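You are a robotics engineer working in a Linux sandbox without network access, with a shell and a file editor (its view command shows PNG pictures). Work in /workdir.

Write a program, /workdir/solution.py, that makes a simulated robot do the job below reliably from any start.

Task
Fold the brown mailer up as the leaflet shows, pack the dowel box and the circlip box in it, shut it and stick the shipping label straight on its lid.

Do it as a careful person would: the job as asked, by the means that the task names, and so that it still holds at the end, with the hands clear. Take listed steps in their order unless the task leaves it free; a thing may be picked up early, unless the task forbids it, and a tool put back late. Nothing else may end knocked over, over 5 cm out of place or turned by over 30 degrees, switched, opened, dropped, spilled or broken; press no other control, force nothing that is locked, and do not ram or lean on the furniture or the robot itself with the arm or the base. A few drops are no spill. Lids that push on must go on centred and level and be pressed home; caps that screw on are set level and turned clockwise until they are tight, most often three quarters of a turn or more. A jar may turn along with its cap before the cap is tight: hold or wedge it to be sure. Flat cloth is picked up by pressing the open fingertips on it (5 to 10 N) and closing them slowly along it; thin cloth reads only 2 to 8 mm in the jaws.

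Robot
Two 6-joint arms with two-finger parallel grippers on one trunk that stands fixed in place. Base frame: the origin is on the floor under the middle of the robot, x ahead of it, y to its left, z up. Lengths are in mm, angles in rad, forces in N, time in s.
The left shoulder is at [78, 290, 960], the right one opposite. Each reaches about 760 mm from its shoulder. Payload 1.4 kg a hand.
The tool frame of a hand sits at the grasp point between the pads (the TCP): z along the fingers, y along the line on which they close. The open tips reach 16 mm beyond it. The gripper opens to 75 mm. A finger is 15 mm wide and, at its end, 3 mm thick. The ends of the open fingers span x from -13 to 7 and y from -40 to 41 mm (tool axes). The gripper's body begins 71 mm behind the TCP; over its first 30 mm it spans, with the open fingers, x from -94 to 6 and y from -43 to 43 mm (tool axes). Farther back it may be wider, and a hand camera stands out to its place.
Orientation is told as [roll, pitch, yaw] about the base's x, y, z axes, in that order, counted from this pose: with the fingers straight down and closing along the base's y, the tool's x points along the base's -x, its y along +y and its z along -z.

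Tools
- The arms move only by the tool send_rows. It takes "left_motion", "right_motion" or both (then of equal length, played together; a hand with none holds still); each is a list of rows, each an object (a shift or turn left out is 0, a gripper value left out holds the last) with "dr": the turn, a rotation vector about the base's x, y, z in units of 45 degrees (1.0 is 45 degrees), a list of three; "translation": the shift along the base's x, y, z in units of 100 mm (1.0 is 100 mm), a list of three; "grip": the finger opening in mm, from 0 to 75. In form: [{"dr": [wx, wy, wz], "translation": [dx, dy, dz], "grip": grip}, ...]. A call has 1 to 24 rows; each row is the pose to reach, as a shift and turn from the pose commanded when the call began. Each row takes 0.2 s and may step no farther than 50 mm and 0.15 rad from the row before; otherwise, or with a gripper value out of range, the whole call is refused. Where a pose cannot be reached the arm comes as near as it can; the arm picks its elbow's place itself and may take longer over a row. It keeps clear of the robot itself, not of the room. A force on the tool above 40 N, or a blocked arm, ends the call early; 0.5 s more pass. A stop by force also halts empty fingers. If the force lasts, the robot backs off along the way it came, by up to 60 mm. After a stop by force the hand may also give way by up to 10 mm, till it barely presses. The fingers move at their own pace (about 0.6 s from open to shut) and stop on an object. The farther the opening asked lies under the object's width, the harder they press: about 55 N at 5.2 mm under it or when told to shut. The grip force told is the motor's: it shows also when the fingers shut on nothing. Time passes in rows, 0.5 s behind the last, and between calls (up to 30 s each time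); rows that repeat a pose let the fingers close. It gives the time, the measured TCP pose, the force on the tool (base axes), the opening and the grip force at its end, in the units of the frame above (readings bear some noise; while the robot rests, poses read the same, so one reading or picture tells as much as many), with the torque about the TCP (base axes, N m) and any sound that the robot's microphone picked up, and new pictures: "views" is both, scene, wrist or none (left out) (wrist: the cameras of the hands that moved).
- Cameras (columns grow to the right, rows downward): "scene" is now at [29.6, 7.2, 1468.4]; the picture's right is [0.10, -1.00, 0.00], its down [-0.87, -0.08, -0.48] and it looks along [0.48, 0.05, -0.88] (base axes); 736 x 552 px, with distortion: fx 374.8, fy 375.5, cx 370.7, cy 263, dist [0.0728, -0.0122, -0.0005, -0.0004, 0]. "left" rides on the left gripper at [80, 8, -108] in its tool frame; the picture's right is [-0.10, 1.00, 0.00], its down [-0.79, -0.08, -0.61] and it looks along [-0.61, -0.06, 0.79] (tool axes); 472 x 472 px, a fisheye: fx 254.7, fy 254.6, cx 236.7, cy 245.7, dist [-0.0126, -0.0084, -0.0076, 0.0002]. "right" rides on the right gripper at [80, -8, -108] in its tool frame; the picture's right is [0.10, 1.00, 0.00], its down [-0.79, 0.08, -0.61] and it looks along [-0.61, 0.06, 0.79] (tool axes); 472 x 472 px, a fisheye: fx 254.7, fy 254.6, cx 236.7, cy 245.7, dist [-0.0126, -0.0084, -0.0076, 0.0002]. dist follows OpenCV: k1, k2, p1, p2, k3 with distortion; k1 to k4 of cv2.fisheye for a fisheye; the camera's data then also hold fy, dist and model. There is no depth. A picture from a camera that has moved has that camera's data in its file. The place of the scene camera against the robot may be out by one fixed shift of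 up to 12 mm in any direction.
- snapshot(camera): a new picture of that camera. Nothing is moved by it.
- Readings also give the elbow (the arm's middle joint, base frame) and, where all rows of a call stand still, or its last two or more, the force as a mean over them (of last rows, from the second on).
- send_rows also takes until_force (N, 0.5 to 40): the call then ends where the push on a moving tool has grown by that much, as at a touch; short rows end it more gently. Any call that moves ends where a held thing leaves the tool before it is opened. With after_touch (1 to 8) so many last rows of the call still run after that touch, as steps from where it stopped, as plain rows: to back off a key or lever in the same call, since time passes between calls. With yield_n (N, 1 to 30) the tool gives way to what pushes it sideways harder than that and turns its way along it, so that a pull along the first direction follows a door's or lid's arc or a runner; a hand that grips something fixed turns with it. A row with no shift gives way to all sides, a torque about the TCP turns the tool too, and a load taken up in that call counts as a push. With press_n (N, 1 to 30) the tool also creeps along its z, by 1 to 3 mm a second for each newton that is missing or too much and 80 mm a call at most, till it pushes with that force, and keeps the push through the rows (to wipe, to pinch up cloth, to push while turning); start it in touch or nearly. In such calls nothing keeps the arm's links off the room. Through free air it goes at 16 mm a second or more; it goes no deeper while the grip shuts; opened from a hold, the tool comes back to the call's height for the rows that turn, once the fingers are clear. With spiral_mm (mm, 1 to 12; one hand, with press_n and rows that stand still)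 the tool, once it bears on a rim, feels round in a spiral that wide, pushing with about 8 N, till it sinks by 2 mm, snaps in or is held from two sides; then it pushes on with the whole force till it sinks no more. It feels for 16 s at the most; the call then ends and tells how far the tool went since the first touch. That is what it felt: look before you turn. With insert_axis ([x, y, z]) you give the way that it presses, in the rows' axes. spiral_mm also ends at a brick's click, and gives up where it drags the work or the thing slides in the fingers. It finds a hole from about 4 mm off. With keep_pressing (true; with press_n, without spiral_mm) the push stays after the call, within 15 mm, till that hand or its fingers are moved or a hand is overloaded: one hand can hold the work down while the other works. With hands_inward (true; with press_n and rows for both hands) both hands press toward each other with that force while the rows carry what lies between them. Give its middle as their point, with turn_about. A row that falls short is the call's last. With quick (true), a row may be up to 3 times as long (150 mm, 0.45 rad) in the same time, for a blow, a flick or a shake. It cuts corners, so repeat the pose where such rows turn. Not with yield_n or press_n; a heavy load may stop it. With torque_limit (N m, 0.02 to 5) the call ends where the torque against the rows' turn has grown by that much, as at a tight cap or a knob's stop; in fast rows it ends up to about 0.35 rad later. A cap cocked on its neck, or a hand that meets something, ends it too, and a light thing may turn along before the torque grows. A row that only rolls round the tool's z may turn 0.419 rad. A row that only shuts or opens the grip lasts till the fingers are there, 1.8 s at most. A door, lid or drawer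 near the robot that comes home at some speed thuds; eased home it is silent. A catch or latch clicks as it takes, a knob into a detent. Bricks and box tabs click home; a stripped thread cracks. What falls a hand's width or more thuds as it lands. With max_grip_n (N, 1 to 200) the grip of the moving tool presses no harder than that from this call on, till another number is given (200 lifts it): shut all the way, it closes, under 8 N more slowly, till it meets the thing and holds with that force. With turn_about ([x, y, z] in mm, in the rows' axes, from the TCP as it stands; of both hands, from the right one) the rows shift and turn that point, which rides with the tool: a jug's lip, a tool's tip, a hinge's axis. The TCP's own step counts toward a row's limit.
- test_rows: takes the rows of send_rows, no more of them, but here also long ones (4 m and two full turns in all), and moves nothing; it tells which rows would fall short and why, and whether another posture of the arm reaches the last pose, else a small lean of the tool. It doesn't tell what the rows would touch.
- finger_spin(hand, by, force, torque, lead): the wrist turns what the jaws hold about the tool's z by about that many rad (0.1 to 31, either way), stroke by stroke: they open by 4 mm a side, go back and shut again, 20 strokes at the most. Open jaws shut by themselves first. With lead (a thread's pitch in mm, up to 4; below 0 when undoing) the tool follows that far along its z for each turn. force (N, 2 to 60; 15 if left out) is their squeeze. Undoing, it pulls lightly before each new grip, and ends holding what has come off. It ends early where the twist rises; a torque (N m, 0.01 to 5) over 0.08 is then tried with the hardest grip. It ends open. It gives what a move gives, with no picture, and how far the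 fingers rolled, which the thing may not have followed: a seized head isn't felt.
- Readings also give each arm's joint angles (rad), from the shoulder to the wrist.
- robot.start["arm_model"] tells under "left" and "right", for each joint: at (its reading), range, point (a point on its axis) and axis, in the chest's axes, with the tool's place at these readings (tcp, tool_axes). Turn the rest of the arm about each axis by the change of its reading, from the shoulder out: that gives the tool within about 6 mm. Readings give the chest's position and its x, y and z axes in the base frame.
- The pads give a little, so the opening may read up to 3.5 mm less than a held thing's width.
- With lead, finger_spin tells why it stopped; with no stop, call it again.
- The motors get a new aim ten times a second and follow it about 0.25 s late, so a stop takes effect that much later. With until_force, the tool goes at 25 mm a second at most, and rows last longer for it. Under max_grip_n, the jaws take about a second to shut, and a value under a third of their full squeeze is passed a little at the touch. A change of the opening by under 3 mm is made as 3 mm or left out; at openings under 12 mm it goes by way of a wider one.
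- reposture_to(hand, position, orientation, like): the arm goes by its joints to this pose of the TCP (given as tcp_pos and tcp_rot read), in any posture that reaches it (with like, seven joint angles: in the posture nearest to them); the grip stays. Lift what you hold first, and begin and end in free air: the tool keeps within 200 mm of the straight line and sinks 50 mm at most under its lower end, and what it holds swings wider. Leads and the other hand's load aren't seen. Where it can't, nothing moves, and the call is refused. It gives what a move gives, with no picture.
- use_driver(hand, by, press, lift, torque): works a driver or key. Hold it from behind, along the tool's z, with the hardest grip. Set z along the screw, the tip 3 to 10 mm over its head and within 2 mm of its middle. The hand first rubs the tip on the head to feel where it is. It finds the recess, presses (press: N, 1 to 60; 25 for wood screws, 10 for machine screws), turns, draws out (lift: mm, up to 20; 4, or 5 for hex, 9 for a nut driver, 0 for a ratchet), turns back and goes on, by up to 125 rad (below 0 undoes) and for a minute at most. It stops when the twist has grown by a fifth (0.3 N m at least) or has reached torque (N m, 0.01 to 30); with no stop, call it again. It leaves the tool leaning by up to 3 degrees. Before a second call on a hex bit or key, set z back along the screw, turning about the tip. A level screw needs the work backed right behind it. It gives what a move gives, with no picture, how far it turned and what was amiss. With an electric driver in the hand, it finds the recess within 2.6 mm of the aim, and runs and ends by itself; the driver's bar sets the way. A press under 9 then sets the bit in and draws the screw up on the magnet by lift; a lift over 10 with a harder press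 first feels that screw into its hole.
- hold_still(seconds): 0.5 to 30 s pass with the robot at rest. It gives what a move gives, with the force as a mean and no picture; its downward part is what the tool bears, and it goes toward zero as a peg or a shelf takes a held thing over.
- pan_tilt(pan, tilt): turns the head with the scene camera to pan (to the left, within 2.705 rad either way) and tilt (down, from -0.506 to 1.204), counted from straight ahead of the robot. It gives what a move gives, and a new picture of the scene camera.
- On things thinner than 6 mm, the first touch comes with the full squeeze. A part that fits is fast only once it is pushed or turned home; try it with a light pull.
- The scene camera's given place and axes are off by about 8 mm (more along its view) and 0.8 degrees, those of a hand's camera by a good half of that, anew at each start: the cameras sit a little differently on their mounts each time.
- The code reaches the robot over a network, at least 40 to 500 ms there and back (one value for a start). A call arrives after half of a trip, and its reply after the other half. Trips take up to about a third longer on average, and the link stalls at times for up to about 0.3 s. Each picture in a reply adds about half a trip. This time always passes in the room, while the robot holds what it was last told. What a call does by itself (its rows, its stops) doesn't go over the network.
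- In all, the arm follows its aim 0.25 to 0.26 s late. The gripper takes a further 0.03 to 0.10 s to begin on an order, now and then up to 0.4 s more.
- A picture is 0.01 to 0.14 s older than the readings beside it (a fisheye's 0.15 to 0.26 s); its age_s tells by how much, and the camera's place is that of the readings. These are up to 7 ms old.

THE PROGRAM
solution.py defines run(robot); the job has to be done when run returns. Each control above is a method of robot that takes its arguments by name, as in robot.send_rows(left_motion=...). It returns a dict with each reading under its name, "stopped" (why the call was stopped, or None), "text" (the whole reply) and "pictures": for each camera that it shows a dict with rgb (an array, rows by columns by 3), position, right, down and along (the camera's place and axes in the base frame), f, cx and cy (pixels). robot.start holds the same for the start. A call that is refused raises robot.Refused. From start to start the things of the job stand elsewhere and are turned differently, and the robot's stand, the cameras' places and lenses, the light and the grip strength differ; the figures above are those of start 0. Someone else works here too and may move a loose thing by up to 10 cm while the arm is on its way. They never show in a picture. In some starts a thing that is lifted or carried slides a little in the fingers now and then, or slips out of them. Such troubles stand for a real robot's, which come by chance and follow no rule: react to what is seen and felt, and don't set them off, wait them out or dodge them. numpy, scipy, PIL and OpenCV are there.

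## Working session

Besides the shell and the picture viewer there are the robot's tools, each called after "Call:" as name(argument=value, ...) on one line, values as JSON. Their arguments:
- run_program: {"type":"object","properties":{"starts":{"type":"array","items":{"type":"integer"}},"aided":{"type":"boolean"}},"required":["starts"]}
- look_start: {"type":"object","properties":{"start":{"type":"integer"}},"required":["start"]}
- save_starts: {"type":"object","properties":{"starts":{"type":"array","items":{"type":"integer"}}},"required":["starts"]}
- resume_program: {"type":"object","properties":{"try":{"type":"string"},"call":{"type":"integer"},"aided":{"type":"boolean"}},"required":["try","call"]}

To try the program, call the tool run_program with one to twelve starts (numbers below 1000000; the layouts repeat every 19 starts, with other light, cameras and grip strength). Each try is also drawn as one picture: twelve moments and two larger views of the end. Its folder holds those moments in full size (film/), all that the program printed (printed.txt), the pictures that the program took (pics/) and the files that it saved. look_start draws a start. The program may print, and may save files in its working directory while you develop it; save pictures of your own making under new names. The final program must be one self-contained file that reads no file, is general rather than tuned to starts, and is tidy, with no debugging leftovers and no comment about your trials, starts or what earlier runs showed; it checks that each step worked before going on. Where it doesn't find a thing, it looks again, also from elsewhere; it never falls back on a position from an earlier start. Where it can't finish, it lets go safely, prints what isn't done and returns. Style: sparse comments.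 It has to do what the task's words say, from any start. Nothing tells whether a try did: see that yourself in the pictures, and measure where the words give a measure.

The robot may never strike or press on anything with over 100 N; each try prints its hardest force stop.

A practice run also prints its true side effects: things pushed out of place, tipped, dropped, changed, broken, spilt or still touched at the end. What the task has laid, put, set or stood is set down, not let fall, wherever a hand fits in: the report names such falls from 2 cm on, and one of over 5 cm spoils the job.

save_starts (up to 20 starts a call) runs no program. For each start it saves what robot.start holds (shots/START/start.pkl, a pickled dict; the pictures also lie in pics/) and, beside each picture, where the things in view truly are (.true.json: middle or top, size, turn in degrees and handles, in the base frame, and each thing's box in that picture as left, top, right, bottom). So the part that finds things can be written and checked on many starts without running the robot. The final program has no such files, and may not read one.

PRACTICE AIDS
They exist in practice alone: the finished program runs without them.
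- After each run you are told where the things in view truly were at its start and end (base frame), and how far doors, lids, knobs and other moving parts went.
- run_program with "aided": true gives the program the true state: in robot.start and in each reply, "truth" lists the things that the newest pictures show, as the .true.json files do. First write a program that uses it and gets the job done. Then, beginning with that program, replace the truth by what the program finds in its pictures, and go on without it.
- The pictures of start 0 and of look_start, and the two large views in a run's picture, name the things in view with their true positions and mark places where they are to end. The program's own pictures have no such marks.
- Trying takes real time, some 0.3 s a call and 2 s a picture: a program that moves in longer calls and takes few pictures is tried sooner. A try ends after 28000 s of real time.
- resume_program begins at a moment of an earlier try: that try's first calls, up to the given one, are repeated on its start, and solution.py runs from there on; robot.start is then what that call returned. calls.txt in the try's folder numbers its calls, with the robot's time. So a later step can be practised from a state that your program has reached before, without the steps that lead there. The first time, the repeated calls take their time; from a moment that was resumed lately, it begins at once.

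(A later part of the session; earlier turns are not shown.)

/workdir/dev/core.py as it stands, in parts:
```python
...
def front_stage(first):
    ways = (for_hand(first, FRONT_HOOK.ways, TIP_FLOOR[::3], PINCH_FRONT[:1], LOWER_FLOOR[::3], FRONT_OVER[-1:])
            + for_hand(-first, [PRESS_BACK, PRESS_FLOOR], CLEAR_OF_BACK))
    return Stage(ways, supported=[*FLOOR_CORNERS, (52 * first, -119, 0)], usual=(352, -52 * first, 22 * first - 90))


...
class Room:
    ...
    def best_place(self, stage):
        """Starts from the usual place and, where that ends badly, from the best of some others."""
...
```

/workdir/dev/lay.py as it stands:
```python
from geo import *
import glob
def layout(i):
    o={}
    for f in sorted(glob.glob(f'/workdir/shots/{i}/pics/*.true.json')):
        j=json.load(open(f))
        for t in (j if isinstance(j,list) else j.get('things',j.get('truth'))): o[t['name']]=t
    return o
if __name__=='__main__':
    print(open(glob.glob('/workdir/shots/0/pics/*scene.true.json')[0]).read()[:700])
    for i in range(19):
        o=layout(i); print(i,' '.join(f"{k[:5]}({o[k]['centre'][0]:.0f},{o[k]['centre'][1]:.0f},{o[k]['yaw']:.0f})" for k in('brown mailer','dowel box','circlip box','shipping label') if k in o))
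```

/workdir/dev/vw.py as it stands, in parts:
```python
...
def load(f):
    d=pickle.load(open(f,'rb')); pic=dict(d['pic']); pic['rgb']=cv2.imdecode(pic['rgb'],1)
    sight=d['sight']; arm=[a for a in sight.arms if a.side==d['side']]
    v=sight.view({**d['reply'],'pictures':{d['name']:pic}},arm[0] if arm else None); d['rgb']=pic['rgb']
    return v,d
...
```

```bash
cd /workdir && cat dev/plan.py; cat dev/dry2.py; cat dev/dryall.sh; cat /tmp/pl2.py; sed -n '/def box_grasp/,/^$/p;/^BOXES/,/^$/p' src/*.py
```

```text
import sys; sys.path.insert(0,'/workdir/dev')
import pickle,numpy as np,cv2,time
from core import *
from lay import layout
np.set_printoptions(precision=0,suppress=True,linewidth=200)
def room_of(i):
    r=pickle.load(open(f'/workdir/shots/{i}/start.pkl','rb')); arms={s:Arm(s) for s in SIDES}
    s=Sight(list(arms.values())); v=s.view(r); o=layout(i); m=find_blank(v)
    P=lambda n:vec(*o[n]['centre'][:2],o[n]['yaw']); d=P('brown mailer')-m.place; d[2]=0
    f,rt=find_table(v,m.place); lf=find_leaflet(v)
    w=lf.size[1]; lf=Block(lf.place+[*(lf.frame[:2,1]*(416-w)/2),0],(150,416,TABLE+350),np.eye(4)); rt={17:-490,4:-490}.get(i,rt)
    label=Block(P('shipping label'),LABEL_SIZE,shift(0,0,815),'paper')
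    return arms,(f+d[0],min(rt+d[1],-330)),lf.changed(by=d),label,Mailer(P('brown mailer')),{n:Block(P(n),BOXES[n][0],ink=BOXES[n][1]) for n in BOXES}
# kinematic dry run of the real program: dry2.py layout...
import sys,os; sys.path.insert(0,'/workdir/dev')
import pickle,inspect,time,numpy as np
import core
from core import *
from plan import room_of
from scipy.spatial import cKDTree
class Refused(Exception): pass
def where(): return '/'.join(f.function for f in inspect.stack(0)[::-1] if f.filename.endswith('core.py') and f.function not in('move','send','call','<lambda>','<listcomp>','<dictcomp>'))[-50:]
def dense(P):
    n=len(P); i=np.arange(n); return np.vstack([P]+[(P+P[(i+k)%n])/2 for k in (1,2,n//2,n//3)])
class Fake:
    Refused=Refused
    def __init__(s,i):
        s.start=pickle.load(open(f'/workdir/shots/{i}/start.pkl','rb')); s.t=0; s.n=0; s.pics=0
        s.arms={a.name:a for a in (Arm(1),Arm(-1))}; s.cmd={h:a.read_pose(s.start) for h,a in s.arms.items()}; s.g={h:75 for h in s.arms}; s.job=None; s.seen=set()
    def reply(s):
        r=dict(stopped=None,text='click' if 'seat_side' in where() else '',time_s=s.t,pictures={})
        for h,a in s.arms.items():
            T=s.cmd[h]; q=a.solve(T); e=a.side
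            r.update({h+'_tcp_pos':T[:3,3],h+'_tcp_rot':Rotation.from_matrix(T[:3,:3]@DOWN).as_euler('xyz'),h+'_force':np.zeros(3),h+'_finger_gap':s.g[h],h+'_joint angles':[e*q[0],q[1],0,q[2],q[3],np.pi/2-e*q[4],-e*q[5]]})
        return r
    def snapshot(s,camera): s.n+=1; s.pics+=1; return s.reply()
    def pan_tilt(s,**k): s.n+=1; s.pics+=1; s.t+=1; return s.reply()
    def reposture_to(s,**k): s.n+=1; return s.reply()
    def hold_still(s,seconds): s.n+=1; s.t+=seconds; return s.reply()
    def send_rows(s,left_motion=None,right_motion=None,**k):
        s.n+=1; C=dict(s.cmd); rows={h:m for h,m in(('left',left_motion),('right',right_motion)) if m}; N=len(next(iter(rows.values()))); s.t+=.2*N+.5; worst=99; card=99; low=999; plate=99; jr=99; leaf=feed=99
        wh=where(); tree=None
        assert N<=24 and len({len(m) for m in rows.values()})==1
        for i in range(N):
            for h,m in rows.items():
                T=frame(rotation(np.array(m[i]['dr'])*np.pi/4)@C[h][:3,:3],C[h][:3,3]+np.array(m[i]['translation'])*100); P=s.cmd[h]
                d=difference(P,T); assert np.linalg.norm(d[:3])<=50 and np.linalg.norm(d[3:])<=.15,(where(),d)
                s.cmd[h]=T; s.g[h]=m[i].get('grip',s.g[h]); q=s.arms[h].solve(T)
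                if joint_room(q)<jr: jr=joint_room(q); jw=(h,int(np.minimum(q-LOWEST,HIGHEST-q).argmin()))
            if (i%2==0 or i==N-1) and not s.job.body.holds.get(99):
                cl={}
                for h,a in s.arms.items():
                    hold=s.job.body.holds.get(a.side)
                    q=a.solve(hold.pose) if hold else a.true_joints(a.solve(s.cmd[h]))
                    cl[h]=np.vstack([dense(p) for p in a.solids(q,s.g[h])[:-1]])
                    if h in rows:
                        plate=min(plate,CHEST_PLATE.distance(cl[h]).min())
                        if s.job.room and wh.endswith('travel') and a.side not in s.job.body.holds and 'drag' not in wh and 'press' not in wh and 'hook' not in wh:
                            if tree is None: tree=cKDTree(np.vstack([np.vstack([o.mean(0)+(o-o.mean(0))*t for t in np.linspace(.1,1,10)]) for o in s.job.mailer.outlines(1)]))
                            card=min(card,tree.query(cl[h])[0].min())
                        if s.job.room: leaf=min(leaf,s.job.room.leaflet.distance(cl[h]).min()); feed=min(feed,s.job.room.feeder.distance(cl[h]).min())
                worst=min(worst,cKDTree(cl['left']).query(cl['right'])[0].min())
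        o=''
        if worst<20: o+=f' hands {worst:.0f}'
        if card<12: o+=f' card {card:.0f}'
        if plate<18: o+=f' plate {plate:.0f}'
        if jr<2: o+=f' joint {jw} {jr:.0f}'
        if leaf<15: o+=f' leaf {leaf:.0f}'
        if feed<15 and 'take_label' not in where(): o+=f' feeder {feed:.0f}'
        if o: print('  ',s.n,where(),o)
        return s.reply()
def go(i):
    f=Fake(i); job=f.job=Job(f); arms,table,lf,label,m,boxes=room_of(i)
    Job.view=lambda self,side=None: self.body.call('snapshot',camera='scene')
    def look(self,doubts=(),reach=10,choices=()): self.view(); self.fold(choices[0] if choices else {})
    core.colour_inside=lambda *a:999; core.likeness=lambda v,s:s.folds['lid']; Job.label_on_lid=lambda self:LAID
    Job.look=look
    def pinch(self,side,ways,layers=None): self.move(side,ways,wait=3); return True
    Job.pinch=pinch; Job.holds_box=lambda self,n: True
    Body.lag=lambda *a: np.zeros(3)
    Sight.learn=lambda self,v,b:b; Sight.count=lambda *a:9
    core.find_blank=lambda v:m; core.find_label=lambda *a:label; core.find_table=lambda *a:table; core.find_leaflet=lambda v:lf
    pulled=[]; _pull=Room.pull
    def pull(self,b): pulled.append(1); return _pull(self,b)
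    Room.pull=pull
    def fb(self,name,view):
        b=self.boxes.get(name,boxes[name])
        if pulled:
            pulled.clear(); d=b.place[:2]-arms[1].base[:2]; b=b.changed(by=(*(d/np.linalg.norm(d)*490-d),0))
        return b
    Job.find_box=fb; _put=Job.put_box
    def put(self,name,g,T,*a): _put(self,name,g,T,*a); self.boxes[name]=Block((*T[:2,3],np.degrees(np.arctan2(T[1,0],T[0,0]))),BOXES[name][0],ink=BOXES[name][1])
    Job.put_box=put
    core.search=lambda v,s,*a:(s,1); core.fit_shape=lambda v,s,*a,**k:(s,1)
    t0=time.time(); o=''
    for k,(name,step) in enumerate(job.steps()):
        t=f.t; step(); o+=f' {k}:{f.t-t:.0f}'
    print(i,'first',job.first,'lab',job.label_grasp[:3],o,'| calls',f.n,'pics',f.pics,'t',round(f.t),'cpu',round(time.time()-t0))
if __name__=='__main__':
    for i in sys.argv[1:]: go(int(i))
cd /workdir; L="${@:-$(seq 0 18)}"; rm -f /tmp/dry*.txt; echo $L | tr ' ' '\n' | xargs -P 2 -I{} sh -c 'python dev/dry2.py {} > /tmp/dry{}.txt 2>&1'; python - $L <<'F'
import re,collections,sys
agg=collections.defaultdict(dict)
for i in sys.argv[1:]:
    for l in open(f'/tmp/dry{i}.txt'):
        if not re.match(r'\s+\d+ ',l):
            if ' first ' not in l: print(i,l.rstrip())
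            continue
        n,w,rest=l.split(None,2); w=re.sub('(/travel)+','/t',w)[-36:]
        for k,v in re.findall(r"(hands|card|plate|leaf|feeder|joint \S+ \d\)) (-?\d+)",rest):
            k=k.replace("('",'').replace("',",'').replace(')','')
            agg[w,k][i]=min(int(v),agg[w,k].get(i,99))
for (w,k),d in agg.items():
    if min(d.values())<10 and 'joint' not in k and 'release' not in w: print(w,k,' '.join(f'{i}:{v}' for i,v in d.items()))
F
import sys; sys.path.insert(0,'/workdir/dev')
from plan import *
for i in map(int,sys.argv[1:]):
    arms,table,lf,label,m,boxes=room_of(i); R=Room(arms,table,lf,label)
    out=f'{i} front{table[0]:.0f} right{table[1]:.0f} leaf{lf.place-[75,0,0]} w{lf.size[1]:.0f} feeder{R.feeder.place}'
    for first in (1,-1):
        out+=f'\n    first {first}:'
        for n,st in (('F',front_stage(first)),('B',back_stage(first)),('E',ear_stage()),('S1',side_stage(-first,True)),('S2',side_stage(first,False))):
            p=R.best_place(st); out+=f' {n}{p}{R.cost(p,st):.0f}'
    h,take,lay,st=R.label_grasp(label); p=R.best_place(st)
    print(out,'\n    lab',h,take,lay,p,round(R.cost(p,st)))
BOXES = {'dowel box': ((85, 50, 17), 'green', (27, 6, -90)), 'circlip box': ((75, 45, 18), 'blue', (-33, 6, -90))}
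PACKING_PITCH = -22
LABEL_SIZE, FEEDER_TOP, LABEL_SPOT = (60, 80, 0), 815.0, vec(20, 0, HEIGHT)
LAID = vec(19, 4, 2.5)        # where a label that will lie right is seen while its near end is still held up
WATCH = REST.but((10, 50, 0))

def box_grasp(size, pitch=PACKING_PITCH):
    """Across a box, in its frame; the camera is toward its X."""
    return Way((7, 0, size[2] - 11), rz(180) @ ry(pitch) @ DOWN, pace=8)
```

```bash
cd /workdir && sed -n '/== 2/,$p' runs/094_start20/log.txt | cut -c1-200; python - <<'E'
import sys; sys.path.insert(0,'dev')
import pickle,numpy as np
from core import *
np.set_printoptions(precision=1,suppress=True)
st=pickle.load(open('runs/094_start20/state02.pkl','rb')); job=st['job']
print(job.first, job.room.best_place(front_stage(job.first)), job.mailer.place, job.room.front, job.room.right, job.room.leaflet.place, job.room.feeder.place)
E
```

```text
26 == 2 bringing the mailer within reach t=66 real=216
28   fit card [451.  17. 153.] share 0.96 err -8.0,-0.3,0.4  [1]
30 drag_blank R[-64. 122.  28.] lag[ 2.  1. -3.] f[ 0. -0. -0.] g0.0 L[ 96. -69.  28.] lag[ 2. -1. -3.] f[ 0.  0. -1.] g0.0 M442,42,175 
32   fit card [435.  42. 175.] share 0.96 err -7.4,-0.2,-0.1  [1]
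34 drag_blank R[-89. 184.  28.] lag[-1.  2. -3.] f[-0. -0. -0.] g0.0 L[155. -25.  28.] lag[ 1. -2. -3.] f[-1.  0. -0.] g0.0 M421,44,-162 
36   fit card [413.  44. 198.] share 0.96 err -8.1,-0.4,0.1  [1]
38 drag_blank R[-94. 183.  28.] lag[ 2.  1. -7.] f[ 3.  0. -0.] g0.0 L[ 66. -76.  28.] lag[-1. -4. -3.] f[ 1. -1. -0.] g0.0 M407,39,-153 
40   fit card [400.  39. 207.] share 0.97 err -7.4,-0.4,0.1  [1]
42 drag_blank R[ -5. 172.  28.] lag[ 3.  2. -4.] f[1. 0. 0.] g0.0 L[ 52. -80.  28.] lag[-1. -3. -1.] f[1. 2. 0.] g0.0 M408,37,-152 
44   fit card [400.  36. 208.] share 0.97 err -7.6,-0.6,-0.2  [1]
46 drag_blank R[ -4. 171.  28.] lag[ 5.  4. -6.] f[ 1. -1. -1.] g0.0 L[ 51. -81.  28.] lag[-2. -2. -3.] f[ 0. -1. -0.] g0.0 M409,35,-151 
48   fit card [401.  35. 208.] share 0.98 err -7.9,-0.3,-0.6  [1]
50 drag_blank R[ -4. 170.  28.] lag[ 3.  1. -5.] f[ 0.  0. -2.] g0.0 L[ 50. -82.  28.] lag[ 0. -2. -3.] f[-0. -1. -1.] g0.0 M408,34,-151 
52   fit card [400.  33. 209.] share 0.98 err -7.5,-0.7,-0.1  [1]
54 drag_blank R[ -4. 170.  28.] lag[ 3.  3. -4.] f[-1.  1. -1.] g0.0 L[ 49. -83.  28.] lag[-2. -1. -2.] f[ 0. -0. -1.] g0.0 M408,32,-150 
56   fit card [400.  31. 210.] share 0.98 err -8.0,-0.6,-0.4  [1]
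58 drag_blank R[ -3. 169.  28.] lag[ 4.  2. -5.] f[-0.  0. -0.] g0.0 L[ 48. -84.  28.] lag[-1. -2. -3.] f[ 1. -1. -1.] g0.0 M409,30,-150 
60   fit card [401.  29. 210.] share 0.98 err -8.0,-0.6,0.3  [1]
62 drag_blank R[ -3. 168.  28.] lag[ 4.  0. -5.] f[ 0. -0. -0.] g0.0 L[ 48. -85.  28.] lag[-2. -4. -4.] f[ 0. -1. -0.] g0.0 M407,27,-149 
64   fit card [399.  27. 211.] share 0.99 err -7.5,-0.1,0.1  [1]
66 drag_blank R[ -3. 168.  28.] lag[ 4.  0. -5.] f[-1.  0. -0.] g0.0 L[ 46. -86.  28.] lag[-1. -3. -3.] f[-0. -1. -0.] g0.0 M407,25,-148 
68   fit card [399.  25. 212.] share 0.98 err -7.9,-0.1,-0.1  [1]
70 drag_blank R[ -3. 167.  28.] lag[ 3.  2. -6.] f[-0.  0. -0.] g0.0 L[ 44. -87.  28.] lag[-2. -4. -3.] f[0. 1. 0.] g0.0 M406,24,-148 
72   fit card [398.  24. 212.] share 0.99 err -8.0,-0.2,0.3  [1]
74 drag_blank R[ -3. 167.  28.] lag[ 4.  4. -5.] f[-1.  0. -1.] g0.0 L[ 43. -87.  28.] lag[-2. -1. -3.] f[-0.  1. -1.] g0.0 M406,23,-147 
76   fit card [398.  22. 213.] share 0.98 err -8.1,-0.6,-0.1  [1]
76 FAILED the mailer could not be brought within reach
-1 [375.6  32.1 -96.3] [451.   16.6 153.4] 227.01066845081465 -487.36669096774517 [785.  -80.7  -0.6] [541.  239.1 -89.7]
```

```bash
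cd /workdir && sed -n '/== 6/,$p' runs/094_start33/log.txt | cut -c1-200
```

```text
161 == 6 one side t=359 real=601
163 first_side/carry R[ 85. -82.  42.] lag[-1.  2.  0.] f[-1. -0.  3.] g2.5 M360,-24,-84 
164 first_side/carry R[ 86. -83.  42.] lag[-1.  2.  0.] f[-1.  1.  4.] g2.5 M359,-25,-84 
165   fit card [358. -24. -84.] share 0.97 err -0.6,1.1,0.2  [1]
166 first_side/carry/renew_hold R[ 52. -55.  42.] lag[ 1. -1. -1.] f[ 2.  0. 14.] g2.5 M359,-25,-84 
168 first_side/take_lid L[-62. 110. 103.] lag[-1.  1. -0.] f[-1. -1.  1.] g68.3 M359,-25,-84 
169 first_side/take_lid/pinch L[-62. 110. 103.] lag[ 0. -5.  6.] f[-0.  0.  1.] g2.1 M359,-25,-84 bw=69 lid=-7
170 first_side/take_lid L[-37.  54.  62.] lag[ 1. -5. -1.] f[-1.  5.  4.] g2.1 M360,-25,-84 bw=93 lid=-28
171 first_side/take_lid/hold/renew_hold L[-37.  54.  62.] lag[-1. -1. -5.] f[-0.  0. 10.] g2.1 M360,-25,-84 
172 first_side/take_lid/hand_over/release R[ 52. -55.  87.] lag[-1. -1. -3.] f[0. 0. 0.] g27.6 M360,-25,-84 
174   fit card [359. -24. -84.] share 0.97 err 0.1,0.7,-0.3  [1]
176 first_side/raise_side/hook R[222.   8.   0.] lag[-2.  2. -1.] f[-0. -0.  6.] g35.4 M359,-25,-84 
177 first_side/raise_side/hook R[214.   8.  19.] lag[-2. -1. -3.] f[ 4. -0. -0.] g36.1 M359,-25,-85 riw=6 rwt=6
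178 first_side/raise_side/hook R[214.   8.  19.] lag[ 0. -3. -1.] f[ 7. -0. -0.] g36.1 M359,-25,-85 
179 first_side/raise_side R[178. -10.  30.] lag[-3. -0.  1.] f[ 1.  1. -0.] g35.6 M359,-25,-85 riw=14 rwt=26 row=9
180 first_side/raise_side/pinch R[172. -10.  38.] lag[-6.  0.  2.] f[-2.  1.  0.] g2.1 M359,-25,-85 riw=12 rwt=22 row=20 bw=89 lid=-24
181 first_side/raise_side R[ 83. -10.  91.] lag[ 1. -2. -4.] f[ 5.  0. -4.] g2.1 M357,-25,-85 riw=-1 rwt=7 row=90 rbe=90 lid=-26
182 first_side/raise_side R[185. -10. 128.] lag[-0.  3.  2.] f[-0. -0.  1.] g61.6 M357,-25,-85 riw=4 rwt=10 row=44 bw=92
183   fit card [357. -24. -85.] share 0.99 err -0.0,1.0,-0.1 bw=93(92) lid=-31(-28) [1]
184 first_side/latch_side/renew_hold L[-37.  54.  62.] lag[-2. -2. -5.] f[ 0.  1. 11.] g2.3 M357,-25,-85 
186 first_side/latch_side/roll_side R[ 42. -10.  66.] lag[ 7. -1. -2.] f[ 2. -0.  4.] g55.2 M357,-25,-85 riw=21 rwt=70 row=90
187 first_side/latch_side/roll_side R[46.  2. 40.] lag[-0. -2.  5.] f[ 0. -1.  2.] g48.1 M357,-25,-85 riw=45
188 first_side/latch_side/roll_side R[66. 20. 26.] lag[-0. -2.  2.] f[ 0. -1.  2.] g29.0 M357,-25,-85 riw=55 rwt=98
189 !! stopped in row 9 (right hand): the held thing left the tool; the commanded pose is now the measured one
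191 first_side/latch_side/seat_side R[87. 22.  7.] lag[2. 3. 4.] f[-0. -0. 19.] g12.9 M361,-23,-84 riw=109 rwt=70
193 first_side/latch_side/seat_side R[87. 22.  7.] lag[2. 2. 4.] f[-0. -1. 21.] g13.1 M360,-23,-85 
195 first_side/latch_side/seat_side R[87. 22.  7.] lag[ 4. -1.  3.] f[ 1. -5. 25.] g13.1 M359,-24,-85 
197 first_side/latch_side/seat_side R[87. 22.  7.] lag[ 4. -1.  3.] f[ 1. -5. 24.] g12.9 M359,-24,-85 
199 first_side/latch_side/seat_side R[87. 22.  7.] lag[ 5. -2.  3.] f[ 1. -4. 23.] g13.1 M359,-25,-85 
200 first_side/latch_side/seat_side R[85.  0. 95.] lag[ 6. -5. -6.] f[-0.  2. -2.] g26.0 M359,-25,-85 riw=67 rwt=48 row=52
202   fit card [358. -24. -85.] share 0.88 err -0.6,1.1,0.3 bw=94(92) lid=-31(-28) [1]
202   fit card [358. -24. -85.] share 0.98 err -0.7,1.1,0.3 row=51(52) rwt=55(48) riw=60(67) rbe=90(88) rfe=90(90) bw=94(92) lid=-32(-28) [1]
203 first_side/latch_side/renew_hold L[-37.  54.  62.] lag[-4. -2. -5.] f[-0.  2. 13.] g2.3 M359,-25,-85 
205 first_side/latch_side/roll_side R[ 42. -10.  66.] lag[ 15. -10.  -8.] f[ 3. -2.  4.] g56.4 M358,-25,-85 riw=85 rwt=33 row=69 rfe=118
206 first_side/latch_side/roll_side R[46.  2. 40.] lag[ 11. -19.  13.] f[ 5. -8. 20.] g49.9 M359,-25,-85 fw=92 riw=105 rwt=13 row=78
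207 first_side/latch_side/roll_side R[ 42. -10. 101.] lag[ 3. -3. -6.] f[-0.  0. -1.] g54.7 M359,-25,-85 riw=67 rwt=40 row=52 rfe=91
209   fit card [358. -24. -85.] share 0.86 err 0.3,0.9,0.4 bw=93(92) lid=-31(-28) [1]
209   fit card [358. -24. -85.] share 0.99 err 0.2,1.0,0.4 row=51(52) rwt=38(40) riw=67(67) rbe=90(88) rfe=90(91) bw=94(92) lid=-31(-28) [1]
210 first_side/latch_side/renew_hold L[-37.  54.  62.] lag[-4. -1. -6.] f[-1.  2. 14.] g2.3 M358,-25,-85 
212 first_side/latch_side/roll_side R[ 42. -10.  66.] lag[ 13. -10. -13.] f[ 2.  1. -0.] g60.3 M358,-25,-85 riw=112 rwt=6 row=68
213 first_side/latch_side/roll_side R[46.  2. 40.] lag[ 11. -13.   3.] f[ 6. -3.  8.] g58.7 M360,-25,-84 row=72 rfe=106
214 first_side/latch_side/roll_side R[66. 20. 26.] lag[ 2. -9. 14.] f[  6. -15.  25.] g59.6 M370,-21,-81 
215 first_side/latch_side/roll_side R[ 42. -10. 101.] lag[ 12.  -9. -15.] f[-2.  2. -3.] g59.6 M316,-32,-77 z768 t23 riw=101 row=67 rfe=91 rbe=78 lid=24 tf=-3
216 !! stopped in row 12 (right hand): the held thing left the tool; the commanded pose is now the measured one
218   fit card [374. -19. -75.] share 0.23 err 66.2,15.7,3.0 bw=113(30) lid=-46(34) [1]
218   fit card [372. -19. -76.] share 0.27 err 63.8,15.7,2.3 row=32(41) rwt=39(23) riw=68(53) rbe=90(77) rfe=90(91) bw=113(30) lid=-48(34) [1]
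218   fit card [310. -34. -77.] share 0.62 err 1.6,1.1,0.6 bw=95(30) lid=-19(34) [1]
219 first_side/latch_side/renew_hold L[-37.  54.  62.] lag[-39. -12. -49.] f[2. 2. 2.] g2.3 M260,-43,-70 z746 t3 low=3 riw=53 rwt=23 row=41 bw=25 lid=38
221 first_side/latch_side/roll_side R[ 42. -10.  66.] lag[4. 3. 1.] f[ 2. -0.  4.] g55.9 M259,-40,-69 z753 t10 riw=105 rwt=13 row=66 rfe=111 bw=34
222 first_side/latch_side/roll_side R[46.  2. 40.] lag[-0. 18. 13.] f[ 1. -0.  3.] g47.4 M260,-35,-69 z750 t9 riw=83 rwt=36 row=69 rfe=95 bw=31 lid=42
223 first_side/latch_side/roll_side R[ 42. -10. 101.] lag[-1. -1. -2.] f[ 0.  0. -2.] g55.2 M252,-40,-70 z743 t1 riw=63 rwt=33 row=52 rfe=91 bw=26 lid=37
225   fit card [313. -17. -70.] share 0.19 err 60.7,23.5,-0.1 bw=116(26) lid=-53(37) [1]
225   fit card [311. -17. -70.] share 0.23 err 59.4,23.4,-0.3 row=49(52) rwt=38(33) riw=68(63) rbe=90(77) rfe=90(91) bw=115(26) lid=-52(37) [1]
225   fit card [253. -38. -70.] share 0.56 err 0.6,2.1,0.4 bw=61(26) lid=25(37) [1]
225 FAILED an inner wall did not lock
```

```bash
cd /workdir && cat src/g_paths.py
```

```text
# ---------------------------------------------------------------- paths in the mailer's frame

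FRONT_CREASE, BACK_CREASE, SIDE_CREASE = vec(0, -54, 1.5), vec(0, 54, 1.5), vec(88, 0, 1.5)
LID_CREASE = vec(0, 54, 62.5)
OUT = vec(1, 0, 0)
HEIGHT = 63.0


def forth(angle):
    return vec(0, -cosd(angle), sind(angle))


def back(angle):
    return vec(0, cosd(angle), sind(angle))


def aside(angle):
    return vec(cosd(angle), 0, sind(angle))


def hand(yaw, pitch, roll=0):
    """At no turn the fingers point down and close along X, with the camera toward the front."""
    return rz(90 + yaw) @ ry(pitch) @ rx(roll) @ DOWN


def banked(bank, pitch=-20):
    return ry(bank) @ hand(0, pitch)


def pad(opening, finger=1):
    return TIP + (0, finger * opening / 2, 0)


FACING = planar((0, 0, -90))
PARKED = Way((440, 230, 260), hand(0, 0), TCP, 75, pace=45)
LOOKS = [Way(point, hand(*turn), TCP, 75, pace=45) for point, turn in (
    ((117, 281, 114), (-7, -1, 5)), ((190, 313, 130), (54, -39, 33)), ((156, 413, 148), (92, -5, 12)),
    ((195, 375, 127), (123, -38, -33)), ((149, 345, 143), (87, -5, -35)))]
REST = Way((195, -10, 140), hand(65, -28), pace=45)


class Hook:
    """Lifts the edge of a flat flap by the friction of one pad, then works that pad under it."""

    def __init__(self, crease, direction, reach, yaw, finger, opening, lift, push):
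        self.edge = lambda angle: crease + direction(angle) * reach
        corner, out = vec(-13, finger * opening / 2, 13), direction(0)

        def turn(t, twist=0):
            return hand(yaw - finger * (7 - 5 * t - twist), 16 - 34 * t, -finger * (12 + 4 * t))

        start = Way(self.edge(0), turn(0), corner, opening, pace=20)
        self.above = start.but(7 * out + 12 * UP)
        self.land = [start.but(7 * out - UP, pace=5), start.but(7 * out, force=-6.8 * UP, pace=7)]
        self.pick = [start.but(force=-out * push * part - UP * down)
                     for part, down in ((0.5, 8), (1, 8), (1, 6.8), (1, 3.2))]
        self.pick += [start.but(self.edge(lift * t) - self.edge(0),
                                force=direction(lift * t + 90) * t - direction(lift * t) * push)
                      for t in (0.1, 0.35, 0.65, 1)]
        turns = [turn(t) for t in (0.2, 0.4, 0.6, 0.8, 1)] + [turn(1, 6), turn(1, 11)]
        self.walk = [Way(self.edge(lift), R, corner, opening, self.pick[-1].force, 20) for R in turns]
        self.out = out
        self.ways = [self.above, self.land[-1], self.pick[-1], self.walk[-1]]


# Front and back wall. The floor is tipped up by its front edge, the front wall is
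# pinched and the floor let down again, which breaks the front crease.

FRONT_HOOK = Hook(vec(52, 54, 0), forth, 168.5, 90, 1, 30, 6.5, 7)
PRESS_BACK = Way((15, 92, 3), hand(88, -33, 18), grip=0, force=-18 * UP)
CLEAR_OF_BACK = [Way((170, 110, 130), hand(80, -25)), Way((230, 40, 150), hand(70, -25))]
PRESS_FLOOR = Way((62, 32, 3), hand(85, -33, 12), grip=0, force=-20 * UP)


def by_front_wall(angle):
    return Way(FRONT_CREASE + 52 * OUT + 40.5 * forth(angle), hand(90, -38, angle - 90), pace=25)


def leave_front(angle):
    way = by_front_wall(angle)
    return [way, way.but(grip=12), way.but(grip=28), way.but(45 * UP)]


def tipping(angle):
    t = np.clip((angle - 28) / 42, 0, 1)
    force = 2 * forth(angle + 90) - forth(angle) * np.interp(angle, (10, 25, 50, 80), (6, 4, 3, 0))
    return Way(FRONT_HOOK.edge(angle) - UP * np.clip((angle - 30) * 0.3, 0, 13),
               hand(99 - 9 * t, -18 - 14 * t, 12 * t - 16), (7, 15, 7), force=force, pace=20)


def pinching(point, turn, openings=(30, 15, 3)):
    """Shuts or opens the jaws with the outer pad standing still."""
    return [Way(point, turn, pad(gap), 0 if gap == 3 else gap) for gap in openings]


TIP_FLOOR = [tipping(angle) for angle in (10, 14, 18, 22, 28, 36, 44, 52, 60, 70, 80, 92)]
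PINCH_FRONT = pinching(FRONT_HOOK.edge(92) - 22 * UP, hand(90, -32))
LOWER_FLOOR = [Way(BACK_CREASE + 52 * OUT + 108 * forth(angle) + 41 * UP, hand(90, -32), pace=12,
                   force=-UP * np.interp(angle, (0, 30, 70, 90), (3, 3, 5, 2)))
               for angle in (80, 70, 60, 50, 40, 30, 20, 10, 3, 0)]


def front_push(angle, force, pace):
    return Way(FRONT_CREASE + 52 * OUT + 42 * forth(angle) - 2 * forth(angle + 90),
               hand(90, -30, -np.clip((angle - 90) / 2, 0, 15)), pad(30), force=force, pace=pace)


FRONT_OVER = (pinching((52, -55.5, 44), hand(90, -30), (3, 16, 30))
              + [front_push(a, forth(a + 90) * f, 15) for a, f in ((90, 3), (105, 4.5), (120, 5.5), (135, 6.5))]
              + [front_push(145, (0, 4.5, -9), 8), front_push(152, (0, 4.5, -15), 8), front_push(157, (0, 5, -22), 8)])
FRONT_BACK = [front_push(a, forth(a + 90) * f, 25) for a, f in ((135, 4), (115, 2), (95, 0))]
REGRIP_FRONT = pinching((52, -57, 42), hand(90, -38, -2))


def by_wing(wall, lid, away=0, grip=None, force=(0, 0, 0), pace=12):
    """Pinches the lid beside its wing; both angles count from the table."""
    point = BACK_CREASE + 76 * OUT + 61 * back(wall) + 86 * back(lid)
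    point = point + away * (86 * OUT + 5 * back(lid))
    return Way(point, rx(max(lid, 60) - 90) @ hand(90, -50), TCP, grip, force, pace)


def reach_for_wing(wall, lid):
    """Beside the leaning lid, onto it, and then up with it while the jaws shut."""
    return [by_wing(wall, wall + lid, 1, 70, pace=40), by_wing(wall, wall + lid, 0, 70, pace=40),
            by_wing(wall + 10, wall + lid + 10, grip=45), by_wing(60, 60, grip=20), by_wing(60, 60, grip=0)]


BACK_OVER = [by_wing(wall, lid, force=(0, y, z)) for wall, lid, y, z in (
    (70, 70, -3, -3), (85, 85, -2.5, -5), (97, 97, -1.5, -7),
    (110, 98, -3.5, -13), (125, 96, -1, -16), (138, 94, 1, -16), (149, 92, 2, -20))]
BACK_BACK = ([by_wing(wall, lid, force=-f * UP) for wall, lid, f in ((140, 90, 10), (120, 80, 6), (100, 68, 3))]
             + [by_wing(88, 60, force=-2 * UP)] * 2 + [by_wing(88, 60, grip=20), by_wing(88, 60, grip=60),
                                                       by_wing(88, 60, 1, 60, pace=25)])


def ear_paths(end, wall):
    """Shut fingertips push the front (-1) or back (1) ear in: approach, push, return."""
    leaning = shift(*BACK_CREASE) @ frame(rx(min(wall - 80, 0))) @ shift(*-BACK_CREASE)

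    def way(x, y, z, twist, pitch, lean, angle=0, force=0, pace=14):
        return Way((x, -end * y, z), hand(90 - end * twist, pitch, -end * lean), (-3, 0, 15), 0,
                   force * vec(-sind(angle), -end * cosd(angle), 0), pace)

    if end < 0:
        near = [(178, -40, 70, 0, -30, 10), (168, -88, 26, 0, -30, 6), (142, -104, 20, 0, -30, 0),
                (114, -100, 18, 0, -30, 0)]
        push = [(116, -78, 17, 0, -30, 0, -20, 0.5), (123, -55, 16, 0, -30, 0, 20, 1), (122, -35, 14, 0, -30, 0, 50, 1)]
    else:
        near = [(155, -60, 95, 0, -33, 25), (140, -78, 58, 0, -33, 25), (128, -86, 32, 0, -33, 25)]
        push = [(126, -68, 32, 0, -33, 20, 5, 1), (123, -53, 25, 0, -35, 5, 25, 1), (120, -36, 15, 0, -33, -3, 50, 1)]
    push += [(112, -22, 13, -10, -30, 0, 75, 1), (92, -19, 12, -20, -33, 12, 100, 1),
             (76, -19, 12, -25, -33, 22, 120, 1), (64, -25, 12, -25, -33, 22, 135, 1.5),
             (57, -30, 12, -25, -33, 22, 145, 1.5), (54, -35, 12, -25, -33, 22, 155, 1.5)]
    leave = [(60, -22, 14, -25, -33, 22), (76, -13, 45, -20, -33, 18), (100, -5, 85, -10, -33, 12)]
    return [[way(*w, pace=pace).placed(leaning) for w in path] for path, pace in ((near, 30), (push, 14), (leave, 25))]


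EARS = {'back ear': 1, 'front ear': -1}

# Side walls. The inner wall is hooked, pinched and pulled up, then rolled over the ears by one
# finger, squeezed against the outer wall and slid down till its tabs click.

SIDE_HOOK = Hook(vec(88, 8, 0), aside, 127.5, 0, -1, 36, 8.5, 6)
CURL = [Way((x, -10, z), banked(bank), pad(36, -1), force=(-f, 0, f / 5), pace=10)
        for x, z, bank, f in ((209, 13, 22, 5), (205, 17, 30, 4), (198, 22, 35, 3), (188, 27, 35, 3), (178, 30, 35, 3))]


def by_inner_wall(outer, inner, grip=None, force=0, depth=22, pace=12):
    point = SIDE_CREASE + (0, -10, 0) + 61.5 * aside(outer) + 6.5 * aside((outer + inner) / 2) + depth * aside(inner)
    return Way(point, banked(90 - inner), TIP, grip, force * aside(outer + 90), pace)


def rolling(x, z, bank, opening, force=(0, 0, 0), y=-10, pitch=-20, pace=14):
    return Way((x, y, z), banked(bank, pitch), pad(opening), opening, force, pace)


def astride(z, grip, pace=12):
    return Way((84, 22, z), banked(-4, -48), TIP, grip, pace=pace)


def levering(z, push, down, grip=None):
    """Astride the doubled wall and banked inward, so that one fingertip pushes the inner wall's foot out."""
    gap, lever = 12 + push / 9, 62 - z
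    return Way((80.5 + gap / 2, 22, z), banked(np.degrees((9.4 - gap) / lever), -48), TIP, grip, -down * UP, 5,
               (0, -push * lever, 0))


PINCH_SIDE = by_inner_wall(8, 55, 0, depth=30, pace=6)
RAISE_SIDE = [by_inner_wall(a, b, force=3.5) for a, b in ((25, 58), (37, 64), (50, 72), (65, 80), (80, 88), (92, 96))]
LEAVE_SIDE = [by_inner_wall(75, 85), by_inner_wall(58, 72), by_inner_wall(58, 72, 10), by_inner_wall(58, 72, 30),
              by_inner_wall(58, 72, 30, depth=80, pace=20)]
BEHIND_SIDE = [rolling(185, 128, 25, 62, pace=25), rolling(182, 80, 25, 62, pace=25)]
ROLL_OVER = [rolling(x, z, bank, opening, force * aside(angle), pace=pace) for x, z, bank, opening, angle, force, pace in (
    (155, 85, 35, 70, 160, 0.5, 14), (125, 93, 43, 75, 175, 1, 14), (95, 95, 46, 75, 195, 1.5, 14),
    (69, 92, 43, 75, 220, 2.5, 12), (52, 83, 32, 68, 245, 3, 8), (42, 66, 13, 55, 265, 3, 8))]
ROLL_DOWN = [rolling(x, z, bank, opening, y=y, pitch=pitch, pace=7) for x, z, bank, opening, y, pitch in (
    (40, 52, 6, 51, -5, -24), (46, 40, 0, 47, 2, -30), (56, 33, -5, 39, 10, -38), (66, 26, -5, 29, 20, -46))]
SWING_SIDE = [astride(28, 20, 6), levering(29, 6, 0, 12.5), *[levering(29, 18, -1)] * 3]
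SQUEEZE_SIDE = [astride(16, 20), *[astride(16, 0)] * 4, *[levering(16, 10, 0)] * 2, levering(16, 10, 0, 12.5)]
SEAT_SIDE = [levering(14, 6, 2), *[levering(14, 15, -1)] * 4, *[levering(13, 6, 1)] * 2, levering(7, 4, 6),
             *[levering(7, 4, 14)] * 3]
OFF_SIDE = [astride(14, None), astride(16, 26), astride(30, 26), Way((85, 0, 95), banked(0, -35), grip=26, pace=20)]


# The lid. Its lean counts from upright, toward the front. A flipped hand has its camera on top.

def on_lid(lean, x, along, inside=0):
    return LID_CREASE + rx(lean) @ (x, -inside, along)


def lid_hand(lean, slant, flip=1):
    return rx(lean) @ hand(90 * flip, -slant * flip)


class LidGrip:
    """A pinch on the lid that presses the mailer down through the back wall."""

    def __init__(self, x, along, slant, flip=1, inside=0):
        self.x, self.along, self.slant, self.flip, self.inside = x, along, slant, flip, inside

    def way(self, lean, out=0, along=0, inside=0, grip=None, turned=None, pace=25):
        point = on_lid(lean, self.x + out, self.along + along, self.inside + inside)
        return Way(point, lid_hand(lean if turned is None else turned, self.slant, self.flip), grip=grip, pace=pace)

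    def hold(self, lean, force):
        pose, foot = self.way(lean).pose, on_lid(lean, 0.6 * self.x, 0)
        return Way(foot, pose[:3, :3], apply(inverse(pose), foot), force=(0, -2, -force), pace=8)

    def leave(self, lean):
        return [self.way(lean, pace=10), self.way(lean, inside=6, grip=20), self.way(lean, inside=14, grip=60),
                self.way(lean, 165 - self.x, 40, 10, 60)]


LID_GRIP = LidGrip(62, 58, 55)
WING_GRIPS = {RIGHT: LidGrip(51, 56, 55, 1, 1.5), LEFT: LidGrip(51, 66, 50, -1, 1.5)}


def reach_for_lid(wall, lid):
    """Ways beside the lid and onto it, for those folds."""
    lean, behind = wall + lid - 90, 61 * (back(wall) - UP)
    return [LID_GRIP.way(lean + 5, out, along, grip=68, turned=max(lean + 20, -25)).but(behind)
            for out, along in ((103, 30), (0, 0))]


def wing_paths(grip):
    """The front finger gets behind a wing and sweeps it round onto the lid."""
    def way(x, inside, opening, angle=0, force=0, pace=10):
        return Way(on_lid(0, x, grip.along, inside), lid_hand(0, grip.slant, grip.flip), pad(opening, grip.flip),
                   opening, force * vec(-sind(angle), -cosd(angle), 0), pace)

    near = [way(173, 10, 60, pace=30), way(158, -25, 60, pace=30), way(116, -22, 60, pace=30)]
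    sweep = [(116, -2, 60, 0, 1), (114, 12, 60, 20, 3), (106, 26, 60, 45, 3.5), (92, 35, 60, 70, 3.5),
             (76, 37, 54, 95, 3), (62, 33, 40, 100, 2.5), (54, 26, 28, 90, 1.5), (51, 16, 18)]
    return near, [way(*w) for w in sweep]


def tucking(along, inside, opening, angle=0, force=0, x=15, pace=10):
    return Way(on_lid(0, x, 104.5 + along, inside), lid_hand(0, 42), pad(opening), opening,
               force * vec(0, -cosd(angle), -sind(angle)), pace)


def steering(lean, turned, reach, slant, force):
    """The open jaws span the crease between lid and tuck flap and keep it folded."""
    flap = lean - 58
    span = reach * cosd(turned - flap) / cosd(lean - turned)
    opening = reach * sind(turned - flap) + span * sind(lean - turned) + 4
    push = rx(lean) @ (0, -1, 0) * np.interp(lean, (0, 60), (2, 3.5)) * force / 5 + back(flap) * force
    return Way(on_lid(lean, 15, 104.5 - span, -1.5), lid_hand(turned, slant), pad(opening, -1), opening, push, 7)


def on_top(lean, turned, opening, force=0, along=80, pace=6):
    return Way(on_lid(lean, 7.5, along, -1.5), lid_hand(turned, 30), pad(opening, -1), opening, -force * UP, pace)


WINGS = {side: wing_paths(grip) for side, grip in WING_GRIPS.items()}
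REACH_TUCK = [tucking(25, -15, 68, x=130, pace=30), tucking(30, -20, 68, x=70, pace=30), tucking(36, -18, 68, pace=30)]
SWEEP_TUCK = [tucking(*w) for w in (
    (40, -4, 68, 0, 1), (41, 6, 68, 5, 7), (39, 15, 68, 20, 8.5), (30, 25, 68, 45, 7.5), (14, 33, 68, 75, 7.5),
    (-2, 36, 68, 92, 7.5), (-17, 35, 68, 95, 7.5), (-20, 33, 50, 95, 7), (-22, 31, 35, 95, 6))]
HALF_SHUT = (10.5, 21, 31.5, 42)
STEER_HALF = [steering(a, 0.3 * a, 36 - 0.06 * a, 42 - 0.15 * a, 5 - 0.05 * a) for a in HALF_SHUT]
LEAVE_HALF = [WING_GRIPS[LEFT].way(42, *w, pace=20) for w in (
    (0, 0, 0), (0, 0, 1.5, 12), (19, 4, 4.5, 20), (74, 19, -1.5, 24), (114, 19, -31.5, 24))]
BACKSTOP = Way((0, 59, 42), lid_hand(-12, 42), grip=0, pace=7)
REACH_BACK = [BACKSTOP.but((120, 26, 48)), BACKSTOP.but((30, 26, 15), pace=30), BACKSTOP.but((0, 20, 0), pace=30)]
STEER_DOWN = [steering(*w, 5) for w in ((44, 14, 33, 35), (52, 21, 32, 33), (58, 26, 30, 32), (65, 32, 29, 30),
                                        (73, 38, 27, 30))]
TUCK_IN = [on_top(76, 30, 44, 3), on_top(82, 18, 50, 4)]
OFF_LID = [on_top(75, 18, 50, pace=25), on_top(55, 10, 50, pace=25)]
PRESS_LID = Way(on_lid(90, 7.5, 85, -1.5), lid_hand(0, 30), grip=0, force=-12 * UP)

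# The boxes and the label.

BOXES = {'dowel box': ((85, 50, 17), 'green', (27, 6, -90)), 'circlip box': ((75, 45, 18), 'blue', (-33, 6, -90))}
PACKING_PITCH = -22
LABEL_SIZE, FEEDER_TOP, LABEL_SPOT = (60, 80, 0), 815.0, vec(20, 0, HEIGHT)
LAID = vec(19, 4, 2.5)        # where a label that will lie right is seen while its near end is still held up
WATCH = REST.but((10, 50, 0))


def box_grasp(size, pitch=PACKING_PITCH):
    """Across a box, in its frame; the camera is toward its X."""
    return Way((7, 0, size[2] - 11), rz(180) @ ry(pitch) @ DOWN, pace=8)


def label_hand(point, heading, slope, grip=None, pace=6):
    """One finger above and one below the label, pointing along it and down by the slope."""
    turn = rz(heading) @ rx(-slope) @ np.array([(-1, 0, 0), (0, 0, 1), (0, 1, 0)], float)
    return Way(point, turn, (-3, 0, 14.5), grip, pace=pace)


def taking_label(heading, slope):
    return [label_hand((0, y, z), heading, slope, grip, pace) for y, z, grip, pace in (
        (-62, 25, 30, 30), (-55, 8, 30, 10), (-27, 0, 30, 10), (-27, 0, 0, 6),
        (-33, 12, 0, 6), (-55, 25, 0, 6), (-80, 60, 0, 10))]


def laying(angle, heading, slope, grasp=(0, -25, 0)):
    """The label's far end stays on the lid while the held end comes down from that angle."""
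    forward = rz(heading) @ (0, 1, 0)
    return label_hand(LABEL_SPOT + grasp + 70 * (forward * (1 - cosd(angle)) + UP * sind(angle)), heading, slope)


def leaving_label(heading, slope):
    way, backward = laying(5, heading, slope).but(grip=8, pace=5), rz(heading) @ (0, -1, 0)
    return [way, way.but(12 * backward + 2 * UP), way.but(24 * backward + 6 * UP),
            way.but(24 * backward + (-50, 0, 45), pace=25)]


def dab(x, y, force=8):
    return Way(LABEL_SPOT + (x, y, 0), hand(90, -30, 12), grip=0, force=-force * UP)
```

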